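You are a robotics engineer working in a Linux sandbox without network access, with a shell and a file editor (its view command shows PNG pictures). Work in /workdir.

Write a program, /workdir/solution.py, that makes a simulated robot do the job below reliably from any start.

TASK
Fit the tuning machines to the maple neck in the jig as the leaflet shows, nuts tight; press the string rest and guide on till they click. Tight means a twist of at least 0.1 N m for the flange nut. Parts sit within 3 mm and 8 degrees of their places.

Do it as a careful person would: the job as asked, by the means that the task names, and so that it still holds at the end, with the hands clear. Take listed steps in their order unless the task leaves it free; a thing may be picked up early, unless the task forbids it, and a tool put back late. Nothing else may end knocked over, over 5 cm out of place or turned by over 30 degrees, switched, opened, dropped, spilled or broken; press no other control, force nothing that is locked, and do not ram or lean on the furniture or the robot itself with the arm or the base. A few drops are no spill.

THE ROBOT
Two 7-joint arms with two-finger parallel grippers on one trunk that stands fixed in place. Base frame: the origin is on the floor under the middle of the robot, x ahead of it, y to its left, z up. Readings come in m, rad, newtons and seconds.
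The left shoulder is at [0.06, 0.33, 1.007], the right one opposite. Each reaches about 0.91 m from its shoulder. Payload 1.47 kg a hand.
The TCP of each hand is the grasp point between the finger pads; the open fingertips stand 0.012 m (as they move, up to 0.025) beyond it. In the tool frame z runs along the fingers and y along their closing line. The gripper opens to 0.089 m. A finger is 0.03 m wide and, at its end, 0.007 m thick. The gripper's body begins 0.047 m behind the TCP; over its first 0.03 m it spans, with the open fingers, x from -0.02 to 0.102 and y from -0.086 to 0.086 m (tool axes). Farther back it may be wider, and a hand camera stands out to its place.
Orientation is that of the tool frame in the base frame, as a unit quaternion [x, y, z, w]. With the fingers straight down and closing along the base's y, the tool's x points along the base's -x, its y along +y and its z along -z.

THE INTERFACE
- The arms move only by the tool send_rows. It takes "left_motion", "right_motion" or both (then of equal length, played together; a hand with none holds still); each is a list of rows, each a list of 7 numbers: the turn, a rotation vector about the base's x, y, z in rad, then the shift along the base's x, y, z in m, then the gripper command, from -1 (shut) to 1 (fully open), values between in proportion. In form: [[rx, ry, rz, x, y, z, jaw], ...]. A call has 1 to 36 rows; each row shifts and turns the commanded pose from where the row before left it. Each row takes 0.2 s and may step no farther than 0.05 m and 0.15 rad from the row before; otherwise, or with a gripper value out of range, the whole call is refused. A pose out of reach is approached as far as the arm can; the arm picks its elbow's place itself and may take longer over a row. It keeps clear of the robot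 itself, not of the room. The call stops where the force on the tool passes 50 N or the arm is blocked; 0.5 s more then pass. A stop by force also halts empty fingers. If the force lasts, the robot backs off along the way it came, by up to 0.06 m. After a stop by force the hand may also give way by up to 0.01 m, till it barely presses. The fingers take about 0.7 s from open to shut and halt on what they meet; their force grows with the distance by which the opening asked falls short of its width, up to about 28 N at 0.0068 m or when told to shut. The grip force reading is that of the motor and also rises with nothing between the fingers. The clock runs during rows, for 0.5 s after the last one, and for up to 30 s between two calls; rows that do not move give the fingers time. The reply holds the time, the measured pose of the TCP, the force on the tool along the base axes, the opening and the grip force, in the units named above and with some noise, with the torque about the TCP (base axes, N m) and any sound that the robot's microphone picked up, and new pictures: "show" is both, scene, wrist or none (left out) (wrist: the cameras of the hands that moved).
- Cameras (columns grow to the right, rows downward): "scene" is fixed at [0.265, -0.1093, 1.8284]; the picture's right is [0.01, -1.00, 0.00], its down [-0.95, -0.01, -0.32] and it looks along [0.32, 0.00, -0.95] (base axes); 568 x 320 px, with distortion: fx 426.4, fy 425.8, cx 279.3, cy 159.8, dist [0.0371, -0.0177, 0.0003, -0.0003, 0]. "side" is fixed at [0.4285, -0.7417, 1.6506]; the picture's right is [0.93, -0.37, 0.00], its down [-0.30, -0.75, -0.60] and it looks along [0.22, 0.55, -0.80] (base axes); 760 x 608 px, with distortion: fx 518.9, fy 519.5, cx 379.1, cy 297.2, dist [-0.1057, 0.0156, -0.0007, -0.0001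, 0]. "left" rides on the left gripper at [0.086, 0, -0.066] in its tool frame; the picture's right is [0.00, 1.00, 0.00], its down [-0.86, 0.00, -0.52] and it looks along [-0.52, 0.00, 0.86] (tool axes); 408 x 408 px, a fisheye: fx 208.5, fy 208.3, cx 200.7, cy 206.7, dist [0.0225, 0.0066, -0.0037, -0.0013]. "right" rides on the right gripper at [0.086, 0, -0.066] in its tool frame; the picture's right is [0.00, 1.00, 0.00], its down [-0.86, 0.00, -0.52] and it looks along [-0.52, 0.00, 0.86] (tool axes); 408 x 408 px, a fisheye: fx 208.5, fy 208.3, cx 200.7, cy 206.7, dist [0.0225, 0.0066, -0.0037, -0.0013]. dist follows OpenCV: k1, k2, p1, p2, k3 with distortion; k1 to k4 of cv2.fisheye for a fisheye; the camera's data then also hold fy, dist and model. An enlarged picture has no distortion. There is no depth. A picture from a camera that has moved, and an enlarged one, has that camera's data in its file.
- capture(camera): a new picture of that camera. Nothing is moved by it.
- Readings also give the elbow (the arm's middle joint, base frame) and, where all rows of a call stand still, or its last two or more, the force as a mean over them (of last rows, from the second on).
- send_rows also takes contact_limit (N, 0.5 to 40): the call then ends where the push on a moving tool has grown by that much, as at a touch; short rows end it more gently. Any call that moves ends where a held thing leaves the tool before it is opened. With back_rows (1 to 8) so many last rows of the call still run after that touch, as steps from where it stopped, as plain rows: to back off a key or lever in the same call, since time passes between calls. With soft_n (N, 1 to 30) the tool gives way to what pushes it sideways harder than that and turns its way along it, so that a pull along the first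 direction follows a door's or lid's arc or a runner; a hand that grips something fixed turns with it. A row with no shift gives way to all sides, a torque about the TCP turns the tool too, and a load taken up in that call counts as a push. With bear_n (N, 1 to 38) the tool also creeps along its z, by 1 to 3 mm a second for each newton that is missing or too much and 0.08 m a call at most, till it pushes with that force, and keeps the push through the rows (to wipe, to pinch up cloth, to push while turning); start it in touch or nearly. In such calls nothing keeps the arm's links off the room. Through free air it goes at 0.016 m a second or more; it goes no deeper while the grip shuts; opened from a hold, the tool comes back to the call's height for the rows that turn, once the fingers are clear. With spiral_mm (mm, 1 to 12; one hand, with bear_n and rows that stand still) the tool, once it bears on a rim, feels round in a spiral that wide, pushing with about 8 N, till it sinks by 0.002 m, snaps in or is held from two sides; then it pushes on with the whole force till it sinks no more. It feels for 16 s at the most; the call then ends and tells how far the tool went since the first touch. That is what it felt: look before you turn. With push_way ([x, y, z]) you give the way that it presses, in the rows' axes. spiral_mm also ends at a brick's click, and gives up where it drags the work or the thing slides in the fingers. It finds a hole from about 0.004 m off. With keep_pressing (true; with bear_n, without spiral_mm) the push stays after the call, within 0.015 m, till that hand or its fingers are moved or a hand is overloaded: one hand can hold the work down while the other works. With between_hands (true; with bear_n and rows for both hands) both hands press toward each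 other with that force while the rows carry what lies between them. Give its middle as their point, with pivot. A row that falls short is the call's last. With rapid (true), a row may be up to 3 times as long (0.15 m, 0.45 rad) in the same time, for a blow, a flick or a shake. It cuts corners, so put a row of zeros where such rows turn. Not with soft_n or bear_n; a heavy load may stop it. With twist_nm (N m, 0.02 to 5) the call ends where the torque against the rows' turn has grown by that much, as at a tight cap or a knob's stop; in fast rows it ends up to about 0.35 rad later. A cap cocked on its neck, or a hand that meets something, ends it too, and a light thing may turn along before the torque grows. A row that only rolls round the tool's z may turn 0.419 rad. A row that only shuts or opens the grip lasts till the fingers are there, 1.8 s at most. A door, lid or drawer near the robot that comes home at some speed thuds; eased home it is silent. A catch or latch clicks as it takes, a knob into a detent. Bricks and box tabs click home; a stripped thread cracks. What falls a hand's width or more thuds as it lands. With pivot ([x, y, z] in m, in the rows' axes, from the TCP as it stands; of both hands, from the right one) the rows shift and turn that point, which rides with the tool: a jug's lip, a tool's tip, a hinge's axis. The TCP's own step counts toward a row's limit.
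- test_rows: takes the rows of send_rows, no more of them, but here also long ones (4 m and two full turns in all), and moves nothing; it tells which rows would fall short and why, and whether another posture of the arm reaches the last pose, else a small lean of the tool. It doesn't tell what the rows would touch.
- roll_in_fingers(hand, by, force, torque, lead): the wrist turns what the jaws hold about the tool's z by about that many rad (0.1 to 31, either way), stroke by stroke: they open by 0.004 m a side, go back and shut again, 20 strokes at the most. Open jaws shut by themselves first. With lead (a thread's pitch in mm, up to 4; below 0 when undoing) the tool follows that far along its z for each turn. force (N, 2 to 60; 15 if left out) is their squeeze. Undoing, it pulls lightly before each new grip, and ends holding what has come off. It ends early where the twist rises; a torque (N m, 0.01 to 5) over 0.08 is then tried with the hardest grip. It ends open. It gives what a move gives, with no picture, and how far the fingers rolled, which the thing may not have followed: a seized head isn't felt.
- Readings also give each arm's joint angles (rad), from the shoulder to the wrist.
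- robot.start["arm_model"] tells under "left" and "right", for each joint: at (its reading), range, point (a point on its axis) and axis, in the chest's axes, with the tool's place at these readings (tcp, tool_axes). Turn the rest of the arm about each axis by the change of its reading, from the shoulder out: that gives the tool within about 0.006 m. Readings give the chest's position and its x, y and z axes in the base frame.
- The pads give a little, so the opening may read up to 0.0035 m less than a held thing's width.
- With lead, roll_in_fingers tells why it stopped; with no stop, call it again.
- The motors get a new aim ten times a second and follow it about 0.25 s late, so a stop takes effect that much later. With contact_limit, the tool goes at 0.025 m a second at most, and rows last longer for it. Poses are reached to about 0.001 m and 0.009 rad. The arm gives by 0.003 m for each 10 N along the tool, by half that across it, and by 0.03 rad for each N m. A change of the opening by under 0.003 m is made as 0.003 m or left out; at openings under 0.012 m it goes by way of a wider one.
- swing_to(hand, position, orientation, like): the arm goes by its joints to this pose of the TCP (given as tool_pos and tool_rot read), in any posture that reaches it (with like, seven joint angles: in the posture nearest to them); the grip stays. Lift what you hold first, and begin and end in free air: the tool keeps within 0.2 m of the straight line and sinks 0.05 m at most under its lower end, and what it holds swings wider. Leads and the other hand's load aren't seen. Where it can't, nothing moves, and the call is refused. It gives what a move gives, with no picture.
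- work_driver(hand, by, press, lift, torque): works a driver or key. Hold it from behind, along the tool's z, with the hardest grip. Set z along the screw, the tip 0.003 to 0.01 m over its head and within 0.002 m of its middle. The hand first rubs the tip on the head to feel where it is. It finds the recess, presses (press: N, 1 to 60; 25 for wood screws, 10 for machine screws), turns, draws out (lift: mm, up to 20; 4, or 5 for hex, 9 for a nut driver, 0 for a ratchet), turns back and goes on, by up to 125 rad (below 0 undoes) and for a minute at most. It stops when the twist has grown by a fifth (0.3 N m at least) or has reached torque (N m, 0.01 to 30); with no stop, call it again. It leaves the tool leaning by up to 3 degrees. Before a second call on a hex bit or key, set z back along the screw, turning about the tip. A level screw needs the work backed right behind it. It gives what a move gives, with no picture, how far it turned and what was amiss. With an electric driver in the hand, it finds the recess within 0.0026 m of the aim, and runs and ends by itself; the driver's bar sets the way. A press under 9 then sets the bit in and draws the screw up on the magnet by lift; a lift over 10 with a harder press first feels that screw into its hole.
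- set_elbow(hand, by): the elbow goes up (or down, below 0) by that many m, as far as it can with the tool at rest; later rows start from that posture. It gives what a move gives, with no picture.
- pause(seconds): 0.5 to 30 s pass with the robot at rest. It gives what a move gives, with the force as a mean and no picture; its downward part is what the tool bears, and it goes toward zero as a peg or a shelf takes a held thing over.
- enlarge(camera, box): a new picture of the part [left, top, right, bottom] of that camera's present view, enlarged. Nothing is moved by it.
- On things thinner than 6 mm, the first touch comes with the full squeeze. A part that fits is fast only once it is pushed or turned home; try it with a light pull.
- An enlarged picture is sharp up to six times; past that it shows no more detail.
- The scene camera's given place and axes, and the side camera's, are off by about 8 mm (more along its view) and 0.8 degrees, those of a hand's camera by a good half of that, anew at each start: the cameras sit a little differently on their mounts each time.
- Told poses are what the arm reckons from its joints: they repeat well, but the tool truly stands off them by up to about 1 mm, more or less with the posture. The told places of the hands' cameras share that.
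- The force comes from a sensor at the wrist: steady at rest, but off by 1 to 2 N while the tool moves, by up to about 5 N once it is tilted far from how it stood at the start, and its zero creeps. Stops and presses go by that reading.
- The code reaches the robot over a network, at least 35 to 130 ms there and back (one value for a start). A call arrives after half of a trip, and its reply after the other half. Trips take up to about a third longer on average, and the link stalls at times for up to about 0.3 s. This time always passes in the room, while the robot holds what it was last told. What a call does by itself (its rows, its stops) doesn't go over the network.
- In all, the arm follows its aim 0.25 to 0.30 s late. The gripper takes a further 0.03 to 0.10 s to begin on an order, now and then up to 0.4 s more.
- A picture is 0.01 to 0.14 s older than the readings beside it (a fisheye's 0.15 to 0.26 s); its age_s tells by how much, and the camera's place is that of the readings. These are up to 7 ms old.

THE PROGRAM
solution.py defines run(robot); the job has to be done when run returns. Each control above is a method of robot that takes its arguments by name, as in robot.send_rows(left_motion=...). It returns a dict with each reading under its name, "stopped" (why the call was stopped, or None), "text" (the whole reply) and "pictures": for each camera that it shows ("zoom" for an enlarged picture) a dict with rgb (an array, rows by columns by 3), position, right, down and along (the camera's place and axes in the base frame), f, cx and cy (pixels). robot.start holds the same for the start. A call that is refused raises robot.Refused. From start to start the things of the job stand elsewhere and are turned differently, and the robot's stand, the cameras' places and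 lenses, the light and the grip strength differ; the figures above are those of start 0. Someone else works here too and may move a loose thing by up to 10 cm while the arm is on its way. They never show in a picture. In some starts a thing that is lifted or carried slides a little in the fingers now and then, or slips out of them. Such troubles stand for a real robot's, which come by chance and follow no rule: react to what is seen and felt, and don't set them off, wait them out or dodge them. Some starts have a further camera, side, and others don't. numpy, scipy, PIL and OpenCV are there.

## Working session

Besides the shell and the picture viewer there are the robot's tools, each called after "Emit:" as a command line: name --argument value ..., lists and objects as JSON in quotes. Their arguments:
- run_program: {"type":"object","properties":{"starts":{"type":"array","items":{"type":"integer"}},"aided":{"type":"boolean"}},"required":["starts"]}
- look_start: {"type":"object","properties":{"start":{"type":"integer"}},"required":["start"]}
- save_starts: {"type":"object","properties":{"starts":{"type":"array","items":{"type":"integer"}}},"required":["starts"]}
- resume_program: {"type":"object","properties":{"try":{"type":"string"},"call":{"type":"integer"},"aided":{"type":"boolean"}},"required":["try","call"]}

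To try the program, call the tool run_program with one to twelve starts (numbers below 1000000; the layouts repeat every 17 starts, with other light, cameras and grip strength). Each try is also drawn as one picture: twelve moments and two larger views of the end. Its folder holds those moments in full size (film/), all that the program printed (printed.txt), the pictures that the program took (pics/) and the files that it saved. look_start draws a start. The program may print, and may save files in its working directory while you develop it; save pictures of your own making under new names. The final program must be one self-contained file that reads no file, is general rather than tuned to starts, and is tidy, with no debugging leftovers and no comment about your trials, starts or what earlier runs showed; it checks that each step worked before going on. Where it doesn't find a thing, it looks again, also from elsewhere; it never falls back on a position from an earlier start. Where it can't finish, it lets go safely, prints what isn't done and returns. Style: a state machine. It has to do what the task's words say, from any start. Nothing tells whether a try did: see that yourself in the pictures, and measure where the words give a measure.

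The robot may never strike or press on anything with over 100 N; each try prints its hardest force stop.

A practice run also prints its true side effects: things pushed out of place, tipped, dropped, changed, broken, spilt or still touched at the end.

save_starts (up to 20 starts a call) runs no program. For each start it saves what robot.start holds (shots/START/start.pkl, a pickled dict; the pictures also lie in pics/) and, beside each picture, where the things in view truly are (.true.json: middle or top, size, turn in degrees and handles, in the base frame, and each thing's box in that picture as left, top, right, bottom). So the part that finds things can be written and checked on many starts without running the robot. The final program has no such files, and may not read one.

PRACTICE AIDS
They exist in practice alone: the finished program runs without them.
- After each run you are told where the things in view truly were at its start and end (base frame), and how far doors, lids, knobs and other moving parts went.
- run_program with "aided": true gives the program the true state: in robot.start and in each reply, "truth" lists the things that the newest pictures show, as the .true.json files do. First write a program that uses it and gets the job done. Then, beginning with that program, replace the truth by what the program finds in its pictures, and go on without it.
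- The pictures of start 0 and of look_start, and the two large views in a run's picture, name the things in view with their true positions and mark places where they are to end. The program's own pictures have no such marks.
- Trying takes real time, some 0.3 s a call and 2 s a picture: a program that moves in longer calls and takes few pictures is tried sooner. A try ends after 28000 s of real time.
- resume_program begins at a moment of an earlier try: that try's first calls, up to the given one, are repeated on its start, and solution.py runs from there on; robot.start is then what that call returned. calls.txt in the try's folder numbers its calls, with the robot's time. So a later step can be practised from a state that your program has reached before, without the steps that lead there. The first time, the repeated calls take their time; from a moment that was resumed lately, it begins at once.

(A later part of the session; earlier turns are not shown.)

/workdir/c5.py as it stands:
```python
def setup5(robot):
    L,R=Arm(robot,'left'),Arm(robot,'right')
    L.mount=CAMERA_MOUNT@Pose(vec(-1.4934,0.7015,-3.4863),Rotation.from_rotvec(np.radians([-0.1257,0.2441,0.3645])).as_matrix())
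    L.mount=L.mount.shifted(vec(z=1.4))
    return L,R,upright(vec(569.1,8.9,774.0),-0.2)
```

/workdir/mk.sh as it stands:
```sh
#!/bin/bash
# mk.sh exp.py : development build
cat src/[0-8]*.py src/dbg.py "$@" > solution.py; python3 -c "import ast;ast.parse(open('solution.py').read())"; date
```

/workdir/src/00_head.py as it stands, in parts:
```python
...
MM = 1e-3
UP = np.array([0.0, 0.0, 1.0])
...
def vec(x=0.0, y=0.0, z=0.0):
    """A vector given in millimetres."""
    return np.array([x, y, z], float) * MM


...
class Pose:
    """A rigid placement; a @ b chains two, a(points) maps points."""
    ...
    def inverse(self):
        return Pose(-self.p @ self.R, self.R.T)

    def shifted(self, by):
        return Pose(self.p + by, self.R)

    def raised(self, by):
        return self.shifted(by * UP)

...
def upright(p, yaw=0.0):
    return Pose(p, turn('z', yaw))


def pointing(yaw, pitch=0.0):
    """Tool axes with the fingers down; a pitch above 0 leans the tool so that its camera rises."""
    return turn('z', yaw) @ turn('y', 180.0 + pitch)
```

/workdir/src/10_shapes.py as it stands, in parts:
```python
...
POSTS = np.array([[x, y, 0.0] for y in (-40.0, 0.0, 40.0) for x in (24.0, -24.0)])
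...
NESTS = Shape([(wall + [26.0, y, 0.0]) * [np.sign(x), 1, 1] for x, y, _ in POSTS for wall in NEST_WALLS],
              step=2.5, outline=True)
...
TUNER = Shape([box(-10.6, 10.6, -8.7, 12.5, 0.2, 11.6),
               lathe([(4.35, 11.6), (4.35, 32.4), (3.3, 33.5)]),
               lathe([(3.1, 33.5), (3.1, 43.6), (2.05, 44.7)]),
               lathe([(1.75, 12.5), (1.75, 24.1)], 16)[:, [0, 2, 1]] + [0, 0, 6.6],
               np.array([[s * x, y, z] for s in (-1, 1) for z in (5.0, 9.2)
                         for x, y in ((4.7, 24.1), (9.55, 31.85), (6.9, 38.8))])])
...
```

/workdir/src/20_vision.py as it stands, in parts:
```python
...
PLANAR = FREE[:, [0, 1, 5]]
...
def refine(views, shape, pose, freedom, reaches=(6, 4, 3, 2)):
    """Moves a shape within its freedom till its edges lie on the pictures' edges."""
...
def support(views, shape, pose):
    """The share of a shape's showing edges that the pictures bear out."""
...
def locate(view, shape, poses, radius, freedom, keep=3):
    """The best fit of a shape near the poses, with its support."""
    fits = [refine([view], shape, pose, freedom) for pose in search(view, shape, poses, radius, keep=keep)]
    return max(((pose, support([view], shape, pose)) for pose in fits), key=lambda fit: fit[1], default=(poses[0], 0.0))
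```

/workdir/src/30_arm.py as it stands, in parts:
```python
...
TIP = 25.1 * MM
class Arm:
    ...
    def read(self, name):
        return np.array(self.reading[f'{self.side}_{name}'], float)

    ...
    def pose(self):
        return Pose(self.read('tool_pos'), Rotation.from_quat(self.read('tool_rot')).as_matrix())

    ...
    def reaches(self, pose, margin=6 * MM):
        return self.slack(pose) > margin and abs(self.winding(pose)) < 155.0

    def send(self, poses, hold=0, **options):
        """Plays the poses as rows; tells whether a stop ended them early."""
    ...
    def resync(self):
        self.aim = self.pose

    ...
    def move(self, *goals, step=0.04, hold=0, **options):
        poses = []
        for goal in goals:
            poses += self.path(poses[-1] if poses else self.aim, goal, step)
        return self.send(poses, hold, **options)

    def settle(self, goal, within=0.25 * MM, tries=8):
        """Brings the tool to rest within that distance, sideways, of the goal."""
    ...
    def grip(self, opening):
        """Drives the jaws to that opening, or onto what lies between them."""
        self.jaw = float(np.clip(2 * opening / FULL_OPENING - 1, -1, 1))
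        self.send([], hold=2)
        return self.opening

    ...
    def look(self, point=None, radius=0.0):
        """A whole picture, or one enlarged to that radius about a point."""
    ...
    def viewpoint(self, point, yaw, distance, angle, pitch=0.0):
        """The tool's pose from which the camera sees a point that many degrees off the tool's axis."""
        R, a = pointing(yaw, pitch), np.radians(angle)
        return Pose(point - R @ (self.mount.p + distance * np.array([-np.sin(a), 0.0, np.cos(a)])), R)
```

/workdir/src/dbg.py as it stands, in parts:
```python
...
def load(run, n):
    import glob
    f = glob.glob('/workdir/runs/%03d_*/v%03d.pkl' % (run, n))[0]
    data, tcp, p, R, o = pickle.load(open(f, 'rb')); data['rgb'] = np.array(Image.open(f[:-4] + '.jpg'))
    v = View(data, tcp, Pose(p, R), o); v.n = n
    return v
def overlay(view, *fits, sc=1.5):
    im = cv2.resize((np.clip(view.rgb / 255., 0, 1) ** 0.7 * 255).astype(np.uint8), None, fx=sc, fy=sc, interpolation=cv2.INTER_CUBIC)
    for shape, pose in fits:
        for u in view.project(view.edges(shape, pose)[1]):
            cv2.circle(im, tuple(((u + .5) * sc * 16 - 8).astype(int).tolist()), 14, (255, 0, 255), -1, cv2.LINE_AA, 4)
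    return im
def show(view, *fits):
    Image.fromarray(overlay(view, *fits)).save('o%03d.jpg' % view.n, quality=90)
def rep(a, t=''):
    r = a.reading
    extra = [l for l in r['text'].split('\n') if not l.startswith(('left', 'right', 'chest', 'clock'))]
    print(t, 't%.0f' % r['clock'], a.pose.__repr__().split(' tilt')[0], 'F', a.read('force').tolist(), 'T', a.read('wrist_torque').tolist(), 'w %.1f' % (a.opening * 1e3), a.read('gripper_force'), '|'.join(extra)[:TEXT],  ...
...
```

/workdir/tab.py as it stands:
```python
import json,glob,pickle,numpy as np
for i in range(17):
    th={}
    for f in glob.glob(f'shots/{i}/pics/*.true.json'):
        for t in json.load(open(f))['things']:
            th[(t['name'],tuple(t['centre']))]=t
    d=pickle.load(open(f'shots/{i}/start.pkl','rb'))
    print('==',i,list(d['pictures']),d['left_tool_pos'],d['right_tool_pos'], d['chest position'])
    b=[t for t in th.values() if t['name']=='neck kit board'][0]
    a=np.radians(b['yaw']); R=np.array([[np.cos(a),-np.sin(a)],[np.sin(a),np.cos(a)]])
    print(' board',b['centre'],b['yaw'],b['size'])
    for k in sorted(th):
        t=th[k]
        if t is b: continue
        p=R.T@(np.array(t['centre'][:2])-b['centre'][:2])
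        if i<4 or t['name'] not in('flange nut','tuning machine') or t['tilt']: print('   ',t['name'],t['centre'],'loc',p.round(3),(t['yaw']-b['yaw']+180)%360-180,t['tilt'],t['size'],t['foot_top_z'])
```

View /workdir/start0/pics/000_side.png

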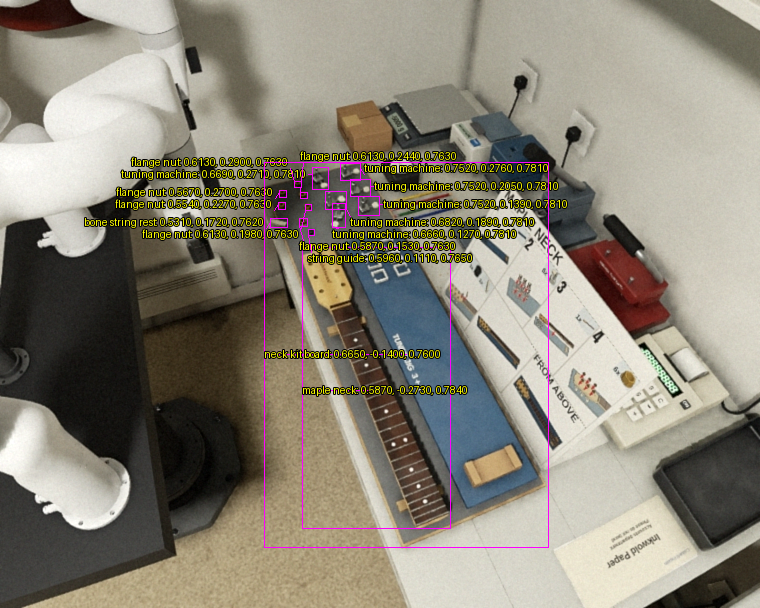

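```bash
cd /workdir && ls runs runs/011_start5 runs/011_start5/film pics | head -150; python3 tab.py | head -80; cat runs/011_start5/calls.txt | tail -30
```

```text
pics:
all_scene.png
d0.png
d1.png
d2-22.png
d28.png
d3.png
d4.png
d5.png
m.png

runs:
002_start0
003_start6
004_start0
005_start5
006_start5
007_start5
008_start5
009_start5
010_start5
011_start5

runs/011_start5:
calls.txt
film
film.png
o001.jpg
o002.jpg
o003.jpg
o004.jpg
o005.jpg
o006.jpg
o007.jpg
o008.jpg
o009.jpg
o010.jpg
o011.jpg
o012.jpg
o013.jpg
o014.jpg
o015.jpg
o016.jpg
o017.jpg
o018.jpg
pics
printed.txt
solution.py
v001.jpg
v001.pkl
v002.jpg
v002.pkl
v003.jpg
v003.pkl
v004.jpg
v004.pkl
v005.jpg
v005.pkl
v006.jpg
v006.pkl
v007.jpg
v007.pkl
v008.jpg
v008.pkl
v009.jpg
v009.pkl
v010.jpg
v010.pkl
v011.jpg
v011.pkl
v012.jpg
v012.pkl
v013.jpg
v013.pkl
v014.jpg
v014.pkl
v015.jpg
v015.pkl
v016.jpg
v016.pkl
v017.jpg
v017.pkl
v018.jpg
v018.pkl

runs/011_start5/film:
00_0s.png
01_18s.png
02_37s.png
03_51s.png
04_75s.png
05_87s.png
06_105s.png
07_119s.png
08_145s.png
09_164s.png
10_194s.png
11_206s.png
== 0 ['scene', 'right', 'left', 'side'] [0.3989, 0.235, 1.0647] [0.3734, -0.1189, 1.0688] [-0.0001, -0.0001, 1.0072]
 board [0.665, -0.14, 0.76] -90.0 [0.92, 0.27, 0.021]
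    bone string rest [0.531, 0.172, 0.762] loc [-0.312 -0.134] -118.0 90 [0.006, 0.042, 0.012] [0.759, 0.765]
    flange nut [0.554, 0.227, 0.763] loc [-0.367 -0.111] 169.0 0 [0.018, 0.018, 0.008] [0.759, 0.767]
    flange nut [0.567, 0.27, 0.763] loc [-0.41  -0.098] 51.0 0 [0.018, 0.018, 0.008] [0.759, 0.767]
    flange nut [0.587, 0.153, 0.763] loc [-0.293 -0.078] 52.0 0 [0.018, 0.018, 0.008] [0.759, 0.767]
    flange nut [0.613, 0.198, 0.763] loc [-0.338 -0.052] 34.0 0 [0.018, 0.018, 0.008] [0.759, 0.767]
    flange nut [0.613, 0.244, 0.763] loc [-0.384 -0.052] 17.0 0 [0.018, 0.018, 0.008] [0.759, 0.767]
    flange nut [0.613, 0.29, 0.763] loc [-0.43  -0.052] 0.0 0 [0.018, 0.018, 0.008] [0.759, 0.767]
    maple neck [0.587, -0.273, 0.784] loc [ 0.133 -0.078] 0.0 0 [0.624, 0.074, 0.026] [0.771, 0.796]
    string guide [0.596, 0.111, 0.765] loc [-0.251 -0.069] -83.0 0 [0.012, 0.012, 0.012] [0.759, 0.77]
    tuning machine [0.666, 0.127, 0.781] loc [-0.267  0.001] -125.0 0 [0.022, 0.048, 0.044] [0.759, 0.803]
    tuning machine [0.669, 0.271, 0.781] loc [-0.411  0.004] -75.0 0 [0.022, 0.048, 0.044] [0.759, 0.803]
    tuning machine [0.682, 0.189, 0.781] loc [-0.329  0.017] 9.0 0 [0.022, 0.048, 0.044] [0.759, 0.803]
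    tuning machine [0.752, 0.139, 0.781] loc [-0.279  0.087] 3.0 0 [0.022, 0.048, 0.044] [0.759, 0.803]
    tuning machine [0.752, 0.205, 0.781] loc [-0.345  0.087] -8.0 0 [0.022, 0.048, 0.044] [0.759, 0.803]
    tuning machine [0.752, 0.276, 0.781] loc [-0.416  0.087] 6.0 0 [0.022, 0.048, 0.044] [0.759, 0.803]
== 1 ['scene', 'right', 'left', 'side'] [0.4206, 0.1948, 1.0193] [0.3695, -0.13, 1.083] [0.0, -0.0001, 1.007]
 board [0.465, -0.14, 0.76] -90.0 [0.92, 0.27, 0.021]
    bone string rest [0.333, 0.129, 0.762] loc [-0.269 -0.132] -96.0 90 [0.006, 0.042, 0.012] [0.759, 0.765]
    flange nut [0.343, 0.181, 0.763] loc [-0.321 -0.122] -94.0 0 [0.018, 0.018, 0.008] [0.759, 0.767]
    flange nut [0.351, 0.245, 0.763] loc [-0.385 -0.114] -34.0 0 [0.018, 0.018, 0.008] [0.759, 0.767]
    flange nut [0.4, 0.283, 0.763] loc [-0.423 -0.065] 172.0 0 [0.018, 0.018, 0.008] [0.759, 0.767]
    flange nut [0.42, 0.14, 0.763] loc [-0.28  -0.045] 103.0 0 [0.018, 0.018, 0.008] [0.759, 0.767]
    flange nut [0.5, 0.157, 0.763] loc [-0.297  0.035] -49.0 0 [0.018, 0.018, 0.008] [0.759, 0.767]
    flange nut [0.514, 0.328, 0.758] loc [-0.468  0.049] 142.0 36 [0.018, 0.018, 0.008] [0.748, 0.769]
    maple neck [0.387, -0.273, 0.784] loc [ 0.133 -0.078] 0.0 0 [0.624, 0.074, 0.026] [0.771, 0.796]
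    string guide [0.387, 0.132, 0.765] loc [-0.272 -0.078] 0.0 0 [0.012, 0.012, 0.012] [0.759, 0.77]
    tuning machine [0.412, 0.19, 0.781] loc [-0.33  -0.053] 71.0 0 [0.022, 0.048, 0.044] [0.759, 0.803]
    tuning machine [0.479, 0.215, 0.781] loc [-0.355  0.014] 177.0 0 [0.022, 0.048, 0.044] [0.759, 0.803]
    tuning machine [0.482, 0.254, 0.781] loc [-0.394  0.017] -4.0 0 [0.022, 0.048, 0.044] [0.759, 0.803]
    tuning machine [0.488, 0.092, 0.781] loc [-0.232  0.023] 117.0 0 [0.022, 0.048, 0.044] [0.759, 0.803]
    tuning machine [0.561, 0.222, 0.781] loc [-0.362  0.096] -120.0 0 [0.022, 0.048, 0.044] [0.759, 0.803]
    tuning machine [0.564, 0.291, 0.781] loc [-0.431  0.099] 84.0 0 [0.022, 0.048, 0.044] [0.759, 0.803]
== 2 ['scene', 'right', 'left', 'side'] [0.4079, 0.4362, 1.0818] [0.4603, -0.0515, 1.0063] [0.0, -0.0001, 1.007]
 board [0.465, -0.04, 0.76] -90.0 [0.92, 0.27, 0.021]
    bone string rest [0.417, 0.225, 0.762] loc [-0.265 -0.048] 126.0 90 [0.006, 0.042, 0.012] [0.759, 0.765]
    flange nut [0.348, 0.265, 0.763] loc [-0.305 -0.117] 65.0 0 [0.018, 0.018, 0.008] [0.759, 0.767]
    flange nut [0.363, 0.414, 0.763] loc [-0.454 -0.102] 87.0 0 [0.018, 0.018, 0.008] [0.759, 0.767]
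    flange nut [0.367, 0.324, 0.763] loc [-0.364 -0.098] 68.0 0 [0.018, 0.018, 0.008] [0.759, 0.767]
    flange nut [0.367, 0.37, 0.763] loc [-0.41  -0.098] 51.0 0 [0.018, 0.018, 0.008] [0.759, 0.767]
    flange nut [0.413, 0.298, 0.763] loc [-0.338 -0.052] 34.0 0 [0.018, 0.018, 0.008] [0.759, 0.767]
    flange nut [0.413, 0.344, 0.763] loc [-0.384 -0.052] 17.0 0 [0.018, 0.018, 0.008] [0.759, 0.767]
    maple neck [0.387, -0.173, 0.784] loc [ 0.133 -0.078] 0.0 0 [0.624, 0.074, 0.026] [0.771, 0.796]
    string guide [0.555, 0.19, 0.765] loc [-0.23  0.09] 94.0 0 [0.012, 0.012, 0.012] [0.759, 0.77]
    tuning machine [0.478, 0.361, 0.781] loc [-0.401  0.013] 112.0 0 [0.022, 0.048, 0.044] [0.759, 0.803]
    tuning machine [0.491, 0.257, 0.781] loc [-0.297  0.026] 113.0 0 [0.022, 0.048, 0.044] [0.759, 0.803]
    tuning machine [0.508, 0.185, 0.781] loc [-0.225  0.043] -162.0 0 [0.022, 0.048, 0.044] [0.759, 0.803]
    tuning machine [0.552, 0.24, 0.781] loc [-0.28   0.087] 3.0 0 [0.022, 0.048, 0.044] [0.759, 0.803]
    tuning machine [0.552, 0.377, 0.781] loc [-0.417  0.087] 6.0 0 [0.022, 0.048, 0.044] [0.759, 0.803]
    tuning machine [0.553, 0.326, 0.781] loc [-0.366  0.088] 93.0 0 [0.022, 0.048, 0.044] [0.759, 0.803]
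== 3 ['scene', 'right', 'left', 'side'] [0.3987, 0.2352, 1.1078] [0.3727, -0.1207, 1.0987] [0.0001, -0.0001, 1.0072]
 board [0.565, -0.14, 0.76] -90.0 [0.92, 0.27, 0.021]
    bone string rest [0.462, 0.08, 0.762] loc [-0.22  -0.103] 148.0 90 [0.006, 0.042, 0.012] [0.759, 0.765]
    flange nut [0.448, 0.171, 0.763] loc [-0.311 -0.117] -136.0 0 [0.018, 0.018, 0.008] [0.759, 0.767]
    flange nut [0.483, 0.272, 0.763] loc [-0.412 -0.082] -53.0 0 [0.018, 0.018, 0.008] [0.759, 0.767]
    flange nut [0.515, 0.158, 0.763] loc [-0.298 -0.05 ] -83.0 0 [0.018, 0.018, 0.008] [0.759, 0.767]
    flange nut [0.529, 0.205, 0.763] loc [-0.345 -0.036] -22.0 0 [0.018, 0.018, 0.008] [0.759, 0.767]
    flange nut [0.598, 0.306, 0.763] loc [-0.446  0.033] 134.0 0 [0.018, 0.018, 0.008] [0.759, 0.767]
    flange nut [0.607, 0.252, 0.763] loc [-0.392  0.042] -101.0 0 [0.018, 0.018, 0.008] [0.759, 0.767]
    maple neck [0.487, -0.273, 0.784] loc [ 0.133 -0.078] 0.0 0 [0.624, 0.074, 0.026] [0.771, 0.796]
    string guide [0.679, 0.071, 0.765] loc [-0.211  0.114] -140.0 0 [0.012, 0.012, 0.012] [0.759, 0.77]
    tuning machine [0.535, 0.274, 0.781] loc [-0.414 -0.03 ] -8.0 0 [0.022, 0.048, 0.044] [0.759, 0.803]
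    tuning machine [0.543, 0.11, 0.781] loc [-0.25  -0.022] -69.0 0 [0.022, 0.048, 0.044] [0.759, 0.803]
    tuning machine [0.574, 0.182, 0.781] loc [-0.322  0.009] -78.0 0 [0.022, 0.048, 0.044] [0.759, 0.803]
    tuning machine [0.628, 0.206, 0.781] loc [-0.346  0.063] -11.0 0 [0.022, 0.048, 0.044] [0.759, 0.803]
    tuning machine [0.652, 0.14, 0.781] loc [-0.28   0.087] 3.0 0 [0.022, 0.048, 0.044] [0.759, 0.803]
    tuning machine [0.683, 0.275, 0.781] loc [-0.415  0.118] -66.0 0 [0.022, 0.048, 0.044] [0.759, 0.803]
== 4 ['scene', 'right', 'left', 'side'] [0.4196, 0.3309, 1.0644] [0.4518, -0.1002, 1.0368] [0.0, 0.0, 1.0069]
 board [0.465, -0.09, 0.76] -90.0 [0.92, 0.27, 0.021]
    bone string rest [0.352, 0.125, 0.762] loc [-0.215 -0.113] 99.0 90 [0.006, 0.042, 0.012] [0.759, 0.765]
    maple neck [0.387, -0.223, 0.784] loc [ 0.133 -0.078] 0.0 0 [0.624, 0.074, 0.026] [0.771, 0.796]
    string guide [0.505, 0.184, 0.765] loc [-0.274  0.04 ] 110.0 0 [0.012, 0.012, 0.012] [0.759, 0.77]
== 5 ['scene', 'right', 'left', 'side'] [0.3985, 0.2346, 1.101] [0.4982, -0.0958, 1.0475] [-0.0001, -0.0002, 1.0071]
 board [0.515, -0.09, 0.76] -90.0 [0.92, 0.27, 0.021]
    bone string rest [0.396, 0.128, 0.762] loc [-0.218 -0.119] -84.0 90 [0.006, 0.042, 0.012] [0.759, 0.765]
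    maple neck [0.437, -0.223, 0.784] loc [ 0.133 -0.078] 0.0 0 [0.624, 0.074, 0.026] [0.771, 0.796]
    string guide [0.437, 0.182, 0.765] loc [-0.272 -0.078] 0.0 0 [0.012, 0.012, 0.012] [0.759, 0.77]
== 6 ['scene', 'right', 'left', 'side'] [0.3812, 0.3125, 1.069] [0.3857, -0.0696, 1.0947] [0.0001, -0.0, 1.0069]
 board [0.615, -0.04, 0.76] -90.0 [0.92, 0.27, 0.021]
97 165.2 s send_rows
98 166.7 s send_rows
99 168.1 s send_rows
100 169.6 s send_rows
101 171.1 s send_rows
102 172.5 s send_rows
103 174.0 s send_rows
104 175.4 s send_rows
105 176.9 s send_rows
106 178.1 s send_rows
107 179.4 s send_rows
108 181.2 s send_rows
109 181.3 s enlarge
110 184.1 s send_rows
111 184.2 s enlarge
112 186.1 s send_rows
113 187.6 s send_rows
114 189.0 s send_rows
115 190.3 s send_rows
116 193.8 s send_rows
117 193.9 s enlarge
118 195.4 s send_rows
119 196.9 s send_rows
120 198.4 s send_rows
121 199.8 s send_rows
122 201.8 s send_rows
123 203.1 s send_rows
124 204.9 s send_rows
125 205.0 s enlarge
126 206.2 s send_rows
```

```bash
cd /workdir && cat > e7.py <<'EOF'
def peck(arm, goal, rim, spread=0.5*MM, tries=14):
    offs=[(0,0),(0,0)]+[(np.cos(2.4*i)*(1+i/6),np.sin(2.4*i)*(1+i/6)) for i in range(tries)]
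    for n,(x,y) in enumerate(offs):
        g=goal.shifted(spread*np.array([x,y,0]))
        arm.settle(g.raised(rim+1.2*MM),0.35*MM,3)
        arm.move(g.raised(-2*MM),step=0.003,contact_limit=3)
        d=(arm.pose.p-goal.p)*1e3
        print('   peck',n,d.round(1),arm.read('force'))
        if d[2]<rim*1e3/2: return True
    return False
def run(robot):
    L,R,jig=setup5(robot)
    R.move(Pose([0.42,-0.35,1.02],pointing(-90)))
    T=[t for t in robot.start['truth'] if t['name']=='tuning machine']
    L.grip(0.022)
    for t,post,beta in zip(T,POSTS,(0,0,60,90,-90,45)):
        g=upright([*t['centre'][:2],0.759],t['yaw'])@Pose(vec(y=-15))
        nest=jig@upright(post*MM,-90*np.sign(post[0]))
        hold=Pose(vec(z=22)+TIP*UP,pointing(-90+beta))
        if not L.reaches(g@hold) or not L.reaches(nest@hold): hold=Pose(hold.p,pointing(-90+beta+50)); print('alt')
        L.move(Pose([*L.aim.p[:2],0.87],L.aim.R),(g@hold).raised(0.05),hold=4)
        v=L.look(g(vec(0,10,15)),0.04)
        g,s=locate(v,TUNER,[g@upright(vec(),a) for a in(-5,0,5)],4*MM,PLANAR); print('tuner',g,s)
        L.settle((g@hold).raised(0.0),0.5*MM)
        L.grip(0)
        inhand=L.pose.inverse()@g
        L.move(L.aim.raised(0.06),(nest@hold).raised(0.06),(nest@hold).raised(0.012),hold=4)
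        v=L.look(nest(vec(0,8,20)),0.035)
        p0=v.tool@inhand
        p1=refine([v],TUNER,p0,PLANAR); print(' inhand',p0,p1,support([v],TUNER,p1))
        inhand=v.tool.inverse()@p1
        goal=nest@inhand.inverse(); goal=Pose(nest.p+ (pointing(goal.yaw)@-inhand.p),pointing(goal.yaw))
        peck(L,goal,5.8*MM)
        L.grip(0.02); L.move(L.aim.raised(0.05),hold=4)
    L.move(L.aim.raised(0.05))
    L.move(L.viewpoint(jig.p,90,0.22,40),hold=4)
    v=L.look(jig.p,0.08)
    fits=[]
    for post in POSTS:
        nest=jig@upright(post*MM,-90*np.sign(post[0]))
        p=refine([v],TUNER,nest,PLANAR); fits.append((TUNER,p)); print(nest.inverse()@p,support([v],TUNER,p))
    show(v,*fits)
EOF
./mk.sh c5.py e7.py
```

```text
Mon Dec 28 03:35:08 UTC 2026
```

Emit:
run_program --starts '[5]' --aided true

```text
start 5: the program ran to its end; ended at 355 s after 230 calls; force stops 0; side effects: none; picture: runs/012_start5/film.png
truly, at the start (base frame, m): tuning machine middle [0.602, 0.326, 0.781], turned -84.0 degrees; tuning machine middle [0.605, 0.273, 0.781], turned 175.0 degrees; tuning machine middle [0.602, 0.19, 0.781], turned -87.0 degrees; tuning machine middle [0.532, 0.304, 0.781], turned -94.0 degrees; tuning machine middle [0.528, 0.235, 0.781], turned 35.0 degrees; tuning machine middle [0.513, 0.142, 0.781], turned 45.0 degrees; maple neck middle [0.437, -0.223, 0.784], turned -90.0 degrees; flange nut middle [0.463, 0.34, 0.763], turned -90.0 degrees; flange nut middle [0.463, 0.294, 0.763], turned -73.0 degrees; flange nut middle [0.468, 0.215, 0.763], turned -177.0 degrees; flange nut middle [0.417, 0.32, 0.763], turned -39.0 degrees; flange nut middle [0.417, 0.274, 0.763], turned -22.0 degrees; flange nut middle [0.417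, 0.228, 0.763], turned -5.0 degrees; bone string rest middle [0.396, 0.128, 0.762], turned -174.0 degrees; string guide middle [0.437, 0.182, 0.765], turned -90.0 degrees; neck kit board middle [0.515, -0.09, 0.76], turned -90.0 degrees
truly, at the end (base frame, m): tuning machine middle [0.609, -0.03, 0.796], turned -90.0 degrees; tuning machine middle [0.531, -0.031, 0.796], turned 90.0 degrees; tuning machine middle [0.609, 0.017, 0.799], turned -88.0 degrees; tuning machine middle [0.531, 0.01, 0.796], turned 90.0 degrees; tuning machine middle [0.611, 0.054, 0.802], turned -84.0 degrees; tuning machine middle [0.531, 0.05, 0.796], turned 90.0 degrees; maple neck middle [0.437, -0.223, 0.784], turned -90.0 degrees; flange nut middle [0.463, 0.34, 0.763], turned -90.0 degrees; flange nut middle [0.463, 0.294, 0.763], turned -73.0 degrees; flange nut middle [0.468, 0.215, 0.763], turned -177.0 degrees; flange nut middle [0.417, 0.32, 0.763], turned -39.0 degrees; flange nut middle [0.417, 0.274, 0.763], turned -22.0 degrees; flange nut middle [0.417, 0.228, 0.763], turned -5.0 degrees; bone string rest middle [0.396, 0.128, 0.762], turned -174.0 degrees; string guide middle [0.437, 0.182, 0.765], turned -90.0 degrees; neck kit board middle [0.515, -0.09, 0.76], turned -90.0 degrees

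 inhand <[592.5, 8.6, 786.1] yaw -90.2 tilt 0.2> <[593.0, 8.5, 786.1] yaw -90.4 tilt 0.2> 0.49132195924432154
   peck 0 [0.7 0.  6. ] [-0.3  0.2  0.5]
   peck 1 [-0.2 -0.2  5.9] [ 0.3 -0.1  0. ]
   peck 2 [ 0.8 -0.1  6. ] [ 0.1  0.1 -0.1]
   peck 3 [-0.6 -0.1  5.8] [-0.1  0.   0.3]
   peck 4 [ 0.1 -0.5  5.7] [ 0.  -0.1  0.1]
   peck 5 [1.4 0.8 5.8] [-0.2 -0.2  0.1]
   peck 6 [-0.9 -0.4  5.7] [ 0.2 -0.1  0. ]
   peck 7 [ 0.8 -1.1  5.7] [ 0.1  0.  -0.1]
   peck 8 [-0.1  0.9  5.5] [0.1 0.  0. ]
   peck 9 [-0.5 -0.7  5.6] [-0.1  0.  -0.1]
   peck 10 [ 1.3 -0.2  5.5] [-0.1 -0.1 -0.1]
   peck 11 [-1.5 -0.2  5.5] [ 0.1  0.  -0.2]
   peck 12 [ 0.8 -0.8  5.6] [-0.2  0.2 -0.3]
   peck 13 [0.4 1.3 5.5] [-0.1  0.2 -0.1]
   peck 14 [-1.1 -0.9  5.5] [-0.2  0.2 -0.1]
   peck 15 [ 1.5 -0.5  5.7] [-0.1 -0.1 -0.3]
tuner <[517.0, 304.4, 759.0] yaw -95.4 tilt 0.0> 0.5175884525325791
 inhand <[546.0, 10.0, 786.6] yaw 89.6 tilt 0.1> <[545.9, 9.7, 786.6] yaw 90.3 tilt 0.1> 0.5356454774881994
   peck 0 [ 0.6 -0.8  6. ] [0.  0.4 0. ]
   peck 1 [ 0.3 -0.4 -0.1] [-0.2 -0.4 -0.1]
tuner <[537.3, 222.5, 759.0] yaw 36.9 tilt 0.0> 0.5657362350333337
 inhand <[592.8, 47.4, 785.4] yaw -90.0 tilt 0.3> <[592.7, 47.1, 785.4] yaw -89.2 tilt 0.3> 0.5612632208462442
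   peck 0 [ 0.6 -0.5  5.9] [-0.2  0.  -0.2]
   peck 1 [-0.1 -0.3  5.5] [-0.1 -0.2 -0.3]
   peck 2 [1.5 0.  6. ] [-0.2 -0.2 -0.2]
   peck 3 [-0.1  0.3  5.1] [ 0.  -0.2 -0.8]
   peck 4 [ 0.1 -1.1  4.9] [-0.4  0.2 -0.5]
   peck 5 [0.8 0.6 5.5] [-0.2  0.1 -0.1]
   peck 6 [-0.7  0.2  6.5] [-0.1  0.1 -0.5]
   peck 7 [ 0.9 -0.7  5.3] [-0.2 -0.2 -0.1]
   peck 8 [-0.   0.8  4.2] [-0.3 -0.1 -0.6]
   peck 9 [-0.6 -0.7  3.8] [ 0.2  0.  -0.4]
   peck 10 [1.6 0.5 5.4] [ 0.2  0.1 -0.2]
   peck 11 [-0.9  0.4  7. ] [-0.1  0.3  0.4]
   peck 12 [ 0.6 -1.2  7. ] [-0.4  0.3  0.1]
   peck 13 [0.4 1.2 5.2] [ 0.   0.  -0.1]
   peck 14 [-1.4 -0.5  6.9] [ 0.   0.2 -0.2]
   peck 15 [ 2.1 -0.6  6.9] [-0.1  0.4 -0.4]
alt
tuner <[523.6, 131.2, 759.0] yaw 45.4 tilt 0.0> 0.5370690073915309
 inhand <[544.9, 49.7, 786.3] yaw 89.8 tilt 0.4> <[544.8, 49.5, 786.3] yaw 89.5 tilt 0.4> 0.4206338099337898
   peck 0 [ 0.   0.4 -0. ] [0.  0.1 0.2]
<[0.1, 0.2, 0.0] yaw 1.3 tilt 0.0> 0.6295942838580217
<[-0.2, -0.6, 0.0] yaw -0.1 tilt 0.0> 0.6371132174270154
<[-0.9, 1.3, 0.0] yaw 3.3 tilt 0.0> 0.3519861013446857
<[0.6, -0.3, 0.0] yaw 0.4 tilt 0.0> 0.5954591071641876
<[-0.6, 3.0, 0.0] yaw -1.3 tilt 0.0> 0.23472790385121708
<[0.8, 0.2, 0.0] yaw -0.7 tilt 0.0> 0.6203036643155143
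```

```bash
cd /workdir && head -12 runs/012_start5/printed.txt; cat > lib.py <<'EOF'
import glob
OFFLINE=True
exec(''.join(open(f).read() for f in sorted(glob.glob('/workdir/src/[0-8]*.py'))+['/workdir/src/dbg.py']))
EOF
python3 - <<'EOF'
exec(open('lib.py').read())
jig=upright(vec(569.1,8.9,774.0),-0.2)
ims=[]
for n in (2,6,10,13):
    v=load(12,n)
    ims.append(overlay(v,(NESTS,jig),sc=1.7))
Image.fromarray(np.vstack([np.hstack(ims[:2]),np.hstack(ims[2:])])).save('pics/m.png')
EOF
```

```text
tuner <[587.1, 323.9, 759.0] yaw -84.3 tilt 0.0> 0.4734966296645508
 inhand <[593.6, -32.0, 786.5] yaw -90.1 tilt 0.4> <[593.7, -32.0, 786.5] yaw -90.2 tilt 0.4> 0.4645454198736137
   peck 0 [ 0.2 -0.1  5.5] [0.2 0.1 0.2]
   peck 1 [ 0.6 -0.1 -0.5] [-0.1  0.8  2.4]
tuner <[606.0, 286.8, 759.0] yaw 174.7 tilt 0.0> 0.5984137414785456
 inhand <[544.7, -31.6, 785.9] yaw 90.0 tilt 0.2> <[544.5, -31.2, 785.9] yaw 90.2 tilt 0.2> 0.4562057046780621
   peck 0 [ 0.9 -0.1  5.6] [-0.2 -0.1  0.2]
   peck 1 [ 0.4 -0.4  5.7] [ 0.  -0.2  0.2]
   peck 2 [ 0.6 -0.2 -0.4] [-0.1 -0.3  0.3]
tuner <[587.0, 188.3, 759.0] yaw -87.9 tilt 0.0> 0.5255149762595459
 inhand <[592.5, 8.6, 786.1] yaw -90.2 tilt 0.2> <[593.0, 8.5, 786.1] yaw -90.4 tilt 0.2> 0.49132195924432154
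   peck 0 [0.7 0.  6. ] [-0.3  0.2  0.5]
```

View /workdir/pics/m.png

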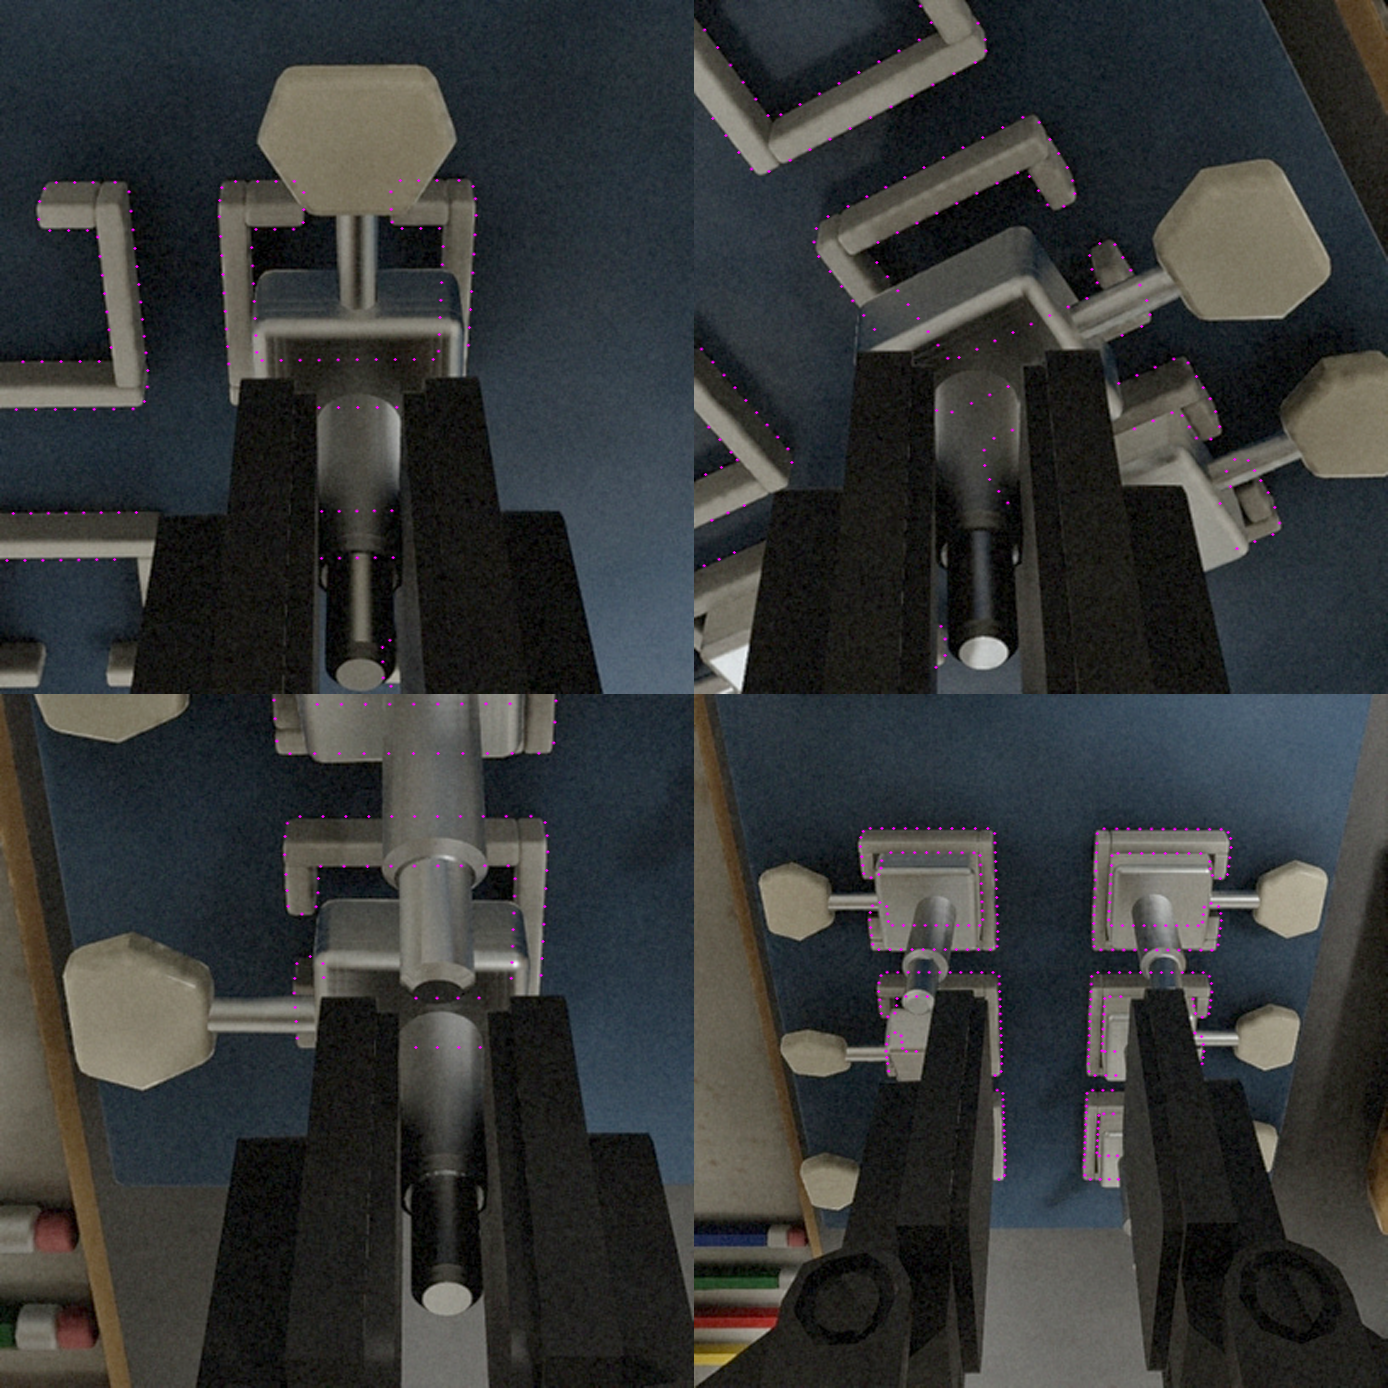

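```bash
cd /workdir && cat > e7.py <<'EOF'
def run(robot):
    global TEXT
    TEXT=300
    L,R,jig=setup5(robot)
    R.move(Pose([0.42,-0.35,1.02],pointing(-90)))
    T=[t for t in robot.start['truth'] if t['name']=='tuning machine']
    L.grip(0.018)
    for i,(t,post,beta) in enumerate(zip(T,POSTS,(0,0,60,90,-90,45))):
        g=upright([*t['centre'][:2],0.759],t['yaw'])@Pose(vec(y=-15))
        nest=jig@upright(post*MM,-90*np.sign(post[0]))
        hold=Pose(vec(z=13)+TIP*UP,pointing(-90+beta))
        if not L.reaches(g@hold) or not L.reaches(nest@hold): hold=Pose(hold.p,pointing(-90+beta+50)); print('alt')
        L.move(Pose([*L.aim.p[:2],0.87],L.aim.R),(g@hold).raised(0.05),hold=4)
        v=L.look(g(vec(0,10,15)),0.04)
        g,s=locate(v,TUNER,[g@upright(vec(),a) for a in(-5,0,5)],4*MM,PLANAR); print('tuner',g,s)
        L.settle((g@hold).raised(0.0),0.5*MM)
        L.grip(0)
        inhand=L.pose.inverse()@g
        L.move(L.aim.raised(0.06),(nest@hold).raised(0.06),(nest@hold).raised(0.012),hold=4)
        v=L.look(nest(vec(0,8,20)),0.035)
        p0=v.tool@inhand
        p1=refine([v],TUNER,p0,PLANAR); print(' inhand',p0,p1,support([v],TUNER,p1)); show(v,(TUNER,p1))
        inhand=v.tool.inverse()@p1
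        goal=nest@inhand.inverse(); goal=Pose(nest.p+ (pointing(goal.yaw)@-inhand.p),pointing(goal.yaw))
        L.settle(goal.raised(7*MM).shifted(vec(0.5*(i%3),-0.5*(i%2))),0.4*MM,3)
        L.send([],hold=3,bear_n=8,spiral_mm=2.5); rep(L,'spiral'); print('   depth',(L.pose.p-goal.p)*1e3)
        L.resync()
        L.grip(0.018); L.move(L.aim.raised(0.05),hold=4)
    L.move(L.aim.raised(0.05))
    L.move(L.viewpoint(jig.p,90,0.22,40),hold=4)
    v=L.look(jig.p,0.08)
    fits=[]
    for post in POSTS:
        nest=jig@upright(post*MM,-90*np.sign(post[0]))
        p=refine([v],TUNER,nest,PLANAR); fits.append((TUNER,p)); print(nest.inverse()@p,support([v],TUNER,p))
    show(v,*fits)
EOF
./mk.sh c5.py e7.py
```

```text
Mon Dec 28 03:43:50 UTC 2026
```

Emit:
run_program --starts '[5]' --aided true

```text
start 5: the program ran to its end; ended at 177 s after 85 calls; force stops 0; side effects: none; picture: runs/013_start5/film.png
truly, at the start (base frame, m): tuning machine middle [0.602, 0.326, 0.781], turned -84.0 degrees; tuning machine middle [0.605, 0.273, 0.781], turned 175.0 degrees; tuning machine middle [0.602, 0.19, 0.781], turned -87.0 degrees; tuning machine middle [0.532, 0.304, 0.781], turned -94.0 degrees; tuning machine middle [0.528, 0.235, 0.781], turned 35.0 degrees; tuning machine middle [0.513, 0.142, 0.781], turned 45.0 degrees; maple neck middle [0.437, -0.223, 0.784], turned -90.0 degrees; flange nut middle [0.463, 0.34, 0.763], turned -90.0 degrees; flange nut middle [0.463, 0.294, 0.763], turned -73.0 degrees; flange nut middle [0.468, 0.215, 0.763], turned -177.0 degrees; flange nut middle [0.417, 0.32, 0.763], turned -39.0 degrees; flange nut middle [0.417, 0.274, 0.763], turned -22.0 degrees; flange nut middle [0.417, 0.228,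 0.763], turned -5.0 degrees; bone string rest middle [0.396, 0.128, 0.762], turned -174.0 degrees; string guide middle [0.437, 0.182, 0.765], turned -90.0 degrees; neck kit board middle [0.515, -0.09, 0.76], turned -90.0 degrees
truly, at the end (base frame, m): tuning machine middle [0.609, -0.031, 0.796], turned -90.0 degrees; tuning machine middle [0.531, -0.03, 0.796], turned 90.0 degrees; tuning machine middle [0.609, 0.01, 0.796], turned -90.0 degrees; tuning machine middle [0.531, 0.01, 0.796], turned 90.0 degrees; tuning machine middle [0.608, 0.05, 0.796], turned -90.0 degrees; tuning machine middle [0.53, 0.049, 0.796], turned 90.0 degrees; maple neck middle [0.437, -0.223, 0.784], turned -90.0 degrees; flange nut middle [0.463, 0.34, 0.763], turned -90.0 degrees; flange nut middle [0.463, 0.294, 0.763], turned -73.0 degrees; flange nut middle [0.468, 0.215, 0.763], turned -177.0 degrees; flange nut middle [0.417, 0.32, 0.763], turned -39.0 degrees; flange nut middle [0.417, 0.274, 0.763], turned -22.0 degrees; flange nut middle [0.417, 0.228, 0.763], turned -5.0 degrees; bone string rest middle [0.396, 0.128, 0.762], turned -174.0 degrees; string guide middle [0.437, 0.182, 0.765], turned -90.0 degrees; neck kit board middle [0.515, -0.09, 0.76], turned -90.0 degrees
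0.0063]|stopped in row 3 (left hand): it sank and bears again, or is held from two sides; the commanded pose is now the measured one
   depth [ 1.2124  1.0142 -0.7029]
tuner <[586.9, 188.3, 759.0] yaw -88.0 tilt 0.0> 0.5354295429876129
 inhand <[592.2, 9.1, 785.6] yaw -90.3 tilt 0.3> <[592.7, 9.1, 785.6] yaw -90.1 tilt 0.3> 0.46958823441682707
spiral t88 <[593.5, 9.7, 811.0] yaw -121.7 F [0.1, -0.7, 0.6] T [0.04, -0.03, 0.0] w 8.7 22.7 the left tool went since the first touch: [-0.0015, 0.0015, -0.0065]|stopped in row 3 (left hand): it sank and bears again, or is held from two sides; the commanded pose is now the measured one
   depth [ 0.5513  1.0496 -0.7005]
tuner <[516.9, 304.6, 759.0] yaw -95.7 tilt 0.0> 0.5174950787936408
 inhand <[545.4, 9.4, 786.4] yaw 90.3 tilt 0.3> <[545.6, 9.2, 786.4] yaw 90.8 tilt 0.3> 0.5296820159631613
spiral t117 <[544.1, 9.0, 811.4] yaw 88.7 F [-0.6, -0.3, 0.8] T [0.05, 0.03, 0.01] w 8.7 22.6 the left tool went since the first touch: [-0.0012, 0.001, 0.0]|stopped in row 3 (left hand): it sank and bears again, or is held from two sides; the commanded pose is now the measured one
   depth [-1.0913 -0.1318 -0.0012]
tuner <[537.3, 222.2, 759.0] yaw 36.7 tilt 0.0> 0.5767833428742984
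 inhand <[592.4, 50.2, 785.7] yaw -90.0 tilt 0.3> <[592.6, 49.8, 785.7] yaw -90.0 tilt 0.3> 0.5509243312795676
spiral t149 <[592.5, 48.8, 811.1] yaw 89.6 F [-0.1, 0.0, 0.6] T [0.01, -0.01, 0.02] w 8.7 23.1 the left tool went since the first touch: [-0.0021, 0.0, -0.0062]|stopped in row 3 (left hand): it sank and bears again, or is held from two sides; the commanded pose is now the measured one
   depth [-1.098  -0.4421 -0.6973]
alt
tuner <[523.2, 130.8, 759.0] yaw 45.4 tilt 0.0> 0.5634886763522602
 inhand <[545.6, 49.6, 786.1] yaw 89.8 tilt 0.1> <[545.4, 49.3, 786.1] yaw 88.8 tilt 0.1> 0.44485256102467313
spiral t171 <[544.6, 47.8, 811.6] yaw 96.3 F [0.1, 0.3, 0.3] T [-0.02, 0.0, 0.01] w 8.7 23.0 the left tool went since the first touch: [-0.0029, -0.0001, -0.0062]|stopped in row 3 (left hand): it sank and bears again, or is held from two sides; the commanded pose is now the measured one
   depth [-0.6838 -1.1825 -0.3993]
<[0.5, -0.2, 0.0] yaw 1.0 tilt 0.0> 0.6070152609393258
<[0.6, -0.5, 0.0] yaw -0.3 tilt 0.0> 0.6203981019081042
<[-1.4, -0.1, 0.0] yaw -0.4 tilt 0.0> 0.5818726952169675
<[0.9, -0.2, 0.0] yaw 0.7 tilt 0.0> 0.5806907045379424
<[-3.4, -0.1, 0.0] yaw -3.7 tilt 0.0> 0.6555598940305519
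<[1.3, -0.4, 0.0] yaw 2.9 tilt 0.0> 0.5974704637305241
```

```bash
cd /workdir; head -16 runs/013_start5/printed.txt
```

```text
tuner <[587.3, 324.0, 759.0] yaw -84.2 tilt 0.0> 0.47286271993022067
 inhand <[593.1, -31.5, 786.1] yaw -90.3 tilt 0.4> <[592.9, -31.5, 786.1] yaw -91.2 tilt 0.4> 0.47663314282028624
spiral t28 <[593.1, -31.5, 811.7] yaw -179.2 F [-0.1, 0.0, 0.7] T [0.05, -0.05, 0.01] w 8.7 23.8 the left tool went since the first touch: [0.0001, 0.0, -0.006]|stopped in row 3 (left hand): it sank and bears again, or is held from two sides; the commanded pose is now the measured one
   depth [ 0.5306 -0.5736 -0.4973]
tuner <[605.7, 286.5, 759.0] yaw 174.7 tilt 0.0> 0.5715059755133147
 inhand <[545.8, -30.6, 786.2] yaw 89.8 tilt 0.2> <[545.7, -31.3, 786.2] yaw 88.8 tilt 0.2> 0.486868096545489
spiral t53 <[545.9, -30.2, 811.9] yaw 0.8 F [0.0, -0.5, 0.8] T [0.01, -0.01, 0.0] w 8.7 23.1 the left tool went since the first touch: [-0.0005, 0.002, -0.0063]|stopped in row 3 (left hand): it sank and bears again, or is held from two sides; the commanded pose is now the measured one
   depth [ 1.2124  1.0142 -0.7029]
tuner <[586.9, 188.3, 759.0] yaw -88.0 tilt 0.0> 0.5354295429876129
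 inhand <[592.2, 9.1, 785.6] yaw -90.3 tilt 0.3> <[592.7, 9.1, 785.6] yaw -90.1 tilt 0.3> 0.46958823441682707
spiral t88 <[593.5, 9.7, 811.0] yaw -121.7 F [0.1, -0.7, 0.6] T [0.04, -0.03, 0.0] w 8.7 22.7 the left tool went since the first touch: [-0.0015, 0.0015, -0.0065]|stopped in row 3 (left hand): it sank and bears again, or is held from two sides; the commanded pose is now the measured one
   depth [ 0.5513  1.0496 -0.7005]
tuner <[516.9, 304.6, 759.0] yaw -95.7 tilt 0.0> 0.5174950787936408
 inhand <[545.4, 9.4, 786.4] yaw 90.3 tilt 0.3> <[545.6, 9.2, 786.4] yaw 90.8 tilt 0.3> 0.5296820159631613
spiral t117 <[544.1, 9.0, 811.4] yaw 88.7 F [-0.6, -0.3, 0.8] T [0.05, 0.03, 0.01] w 8.7 22.6 the left tool went since the first touch: [-0.0012, 0.001, 0.0]|stopped in row 3 (left hand): it sank and bears again, or is held from two sides; the commanded pose is now the measured one
   depth [-1.0913 -0.1318 -0.0012]
```

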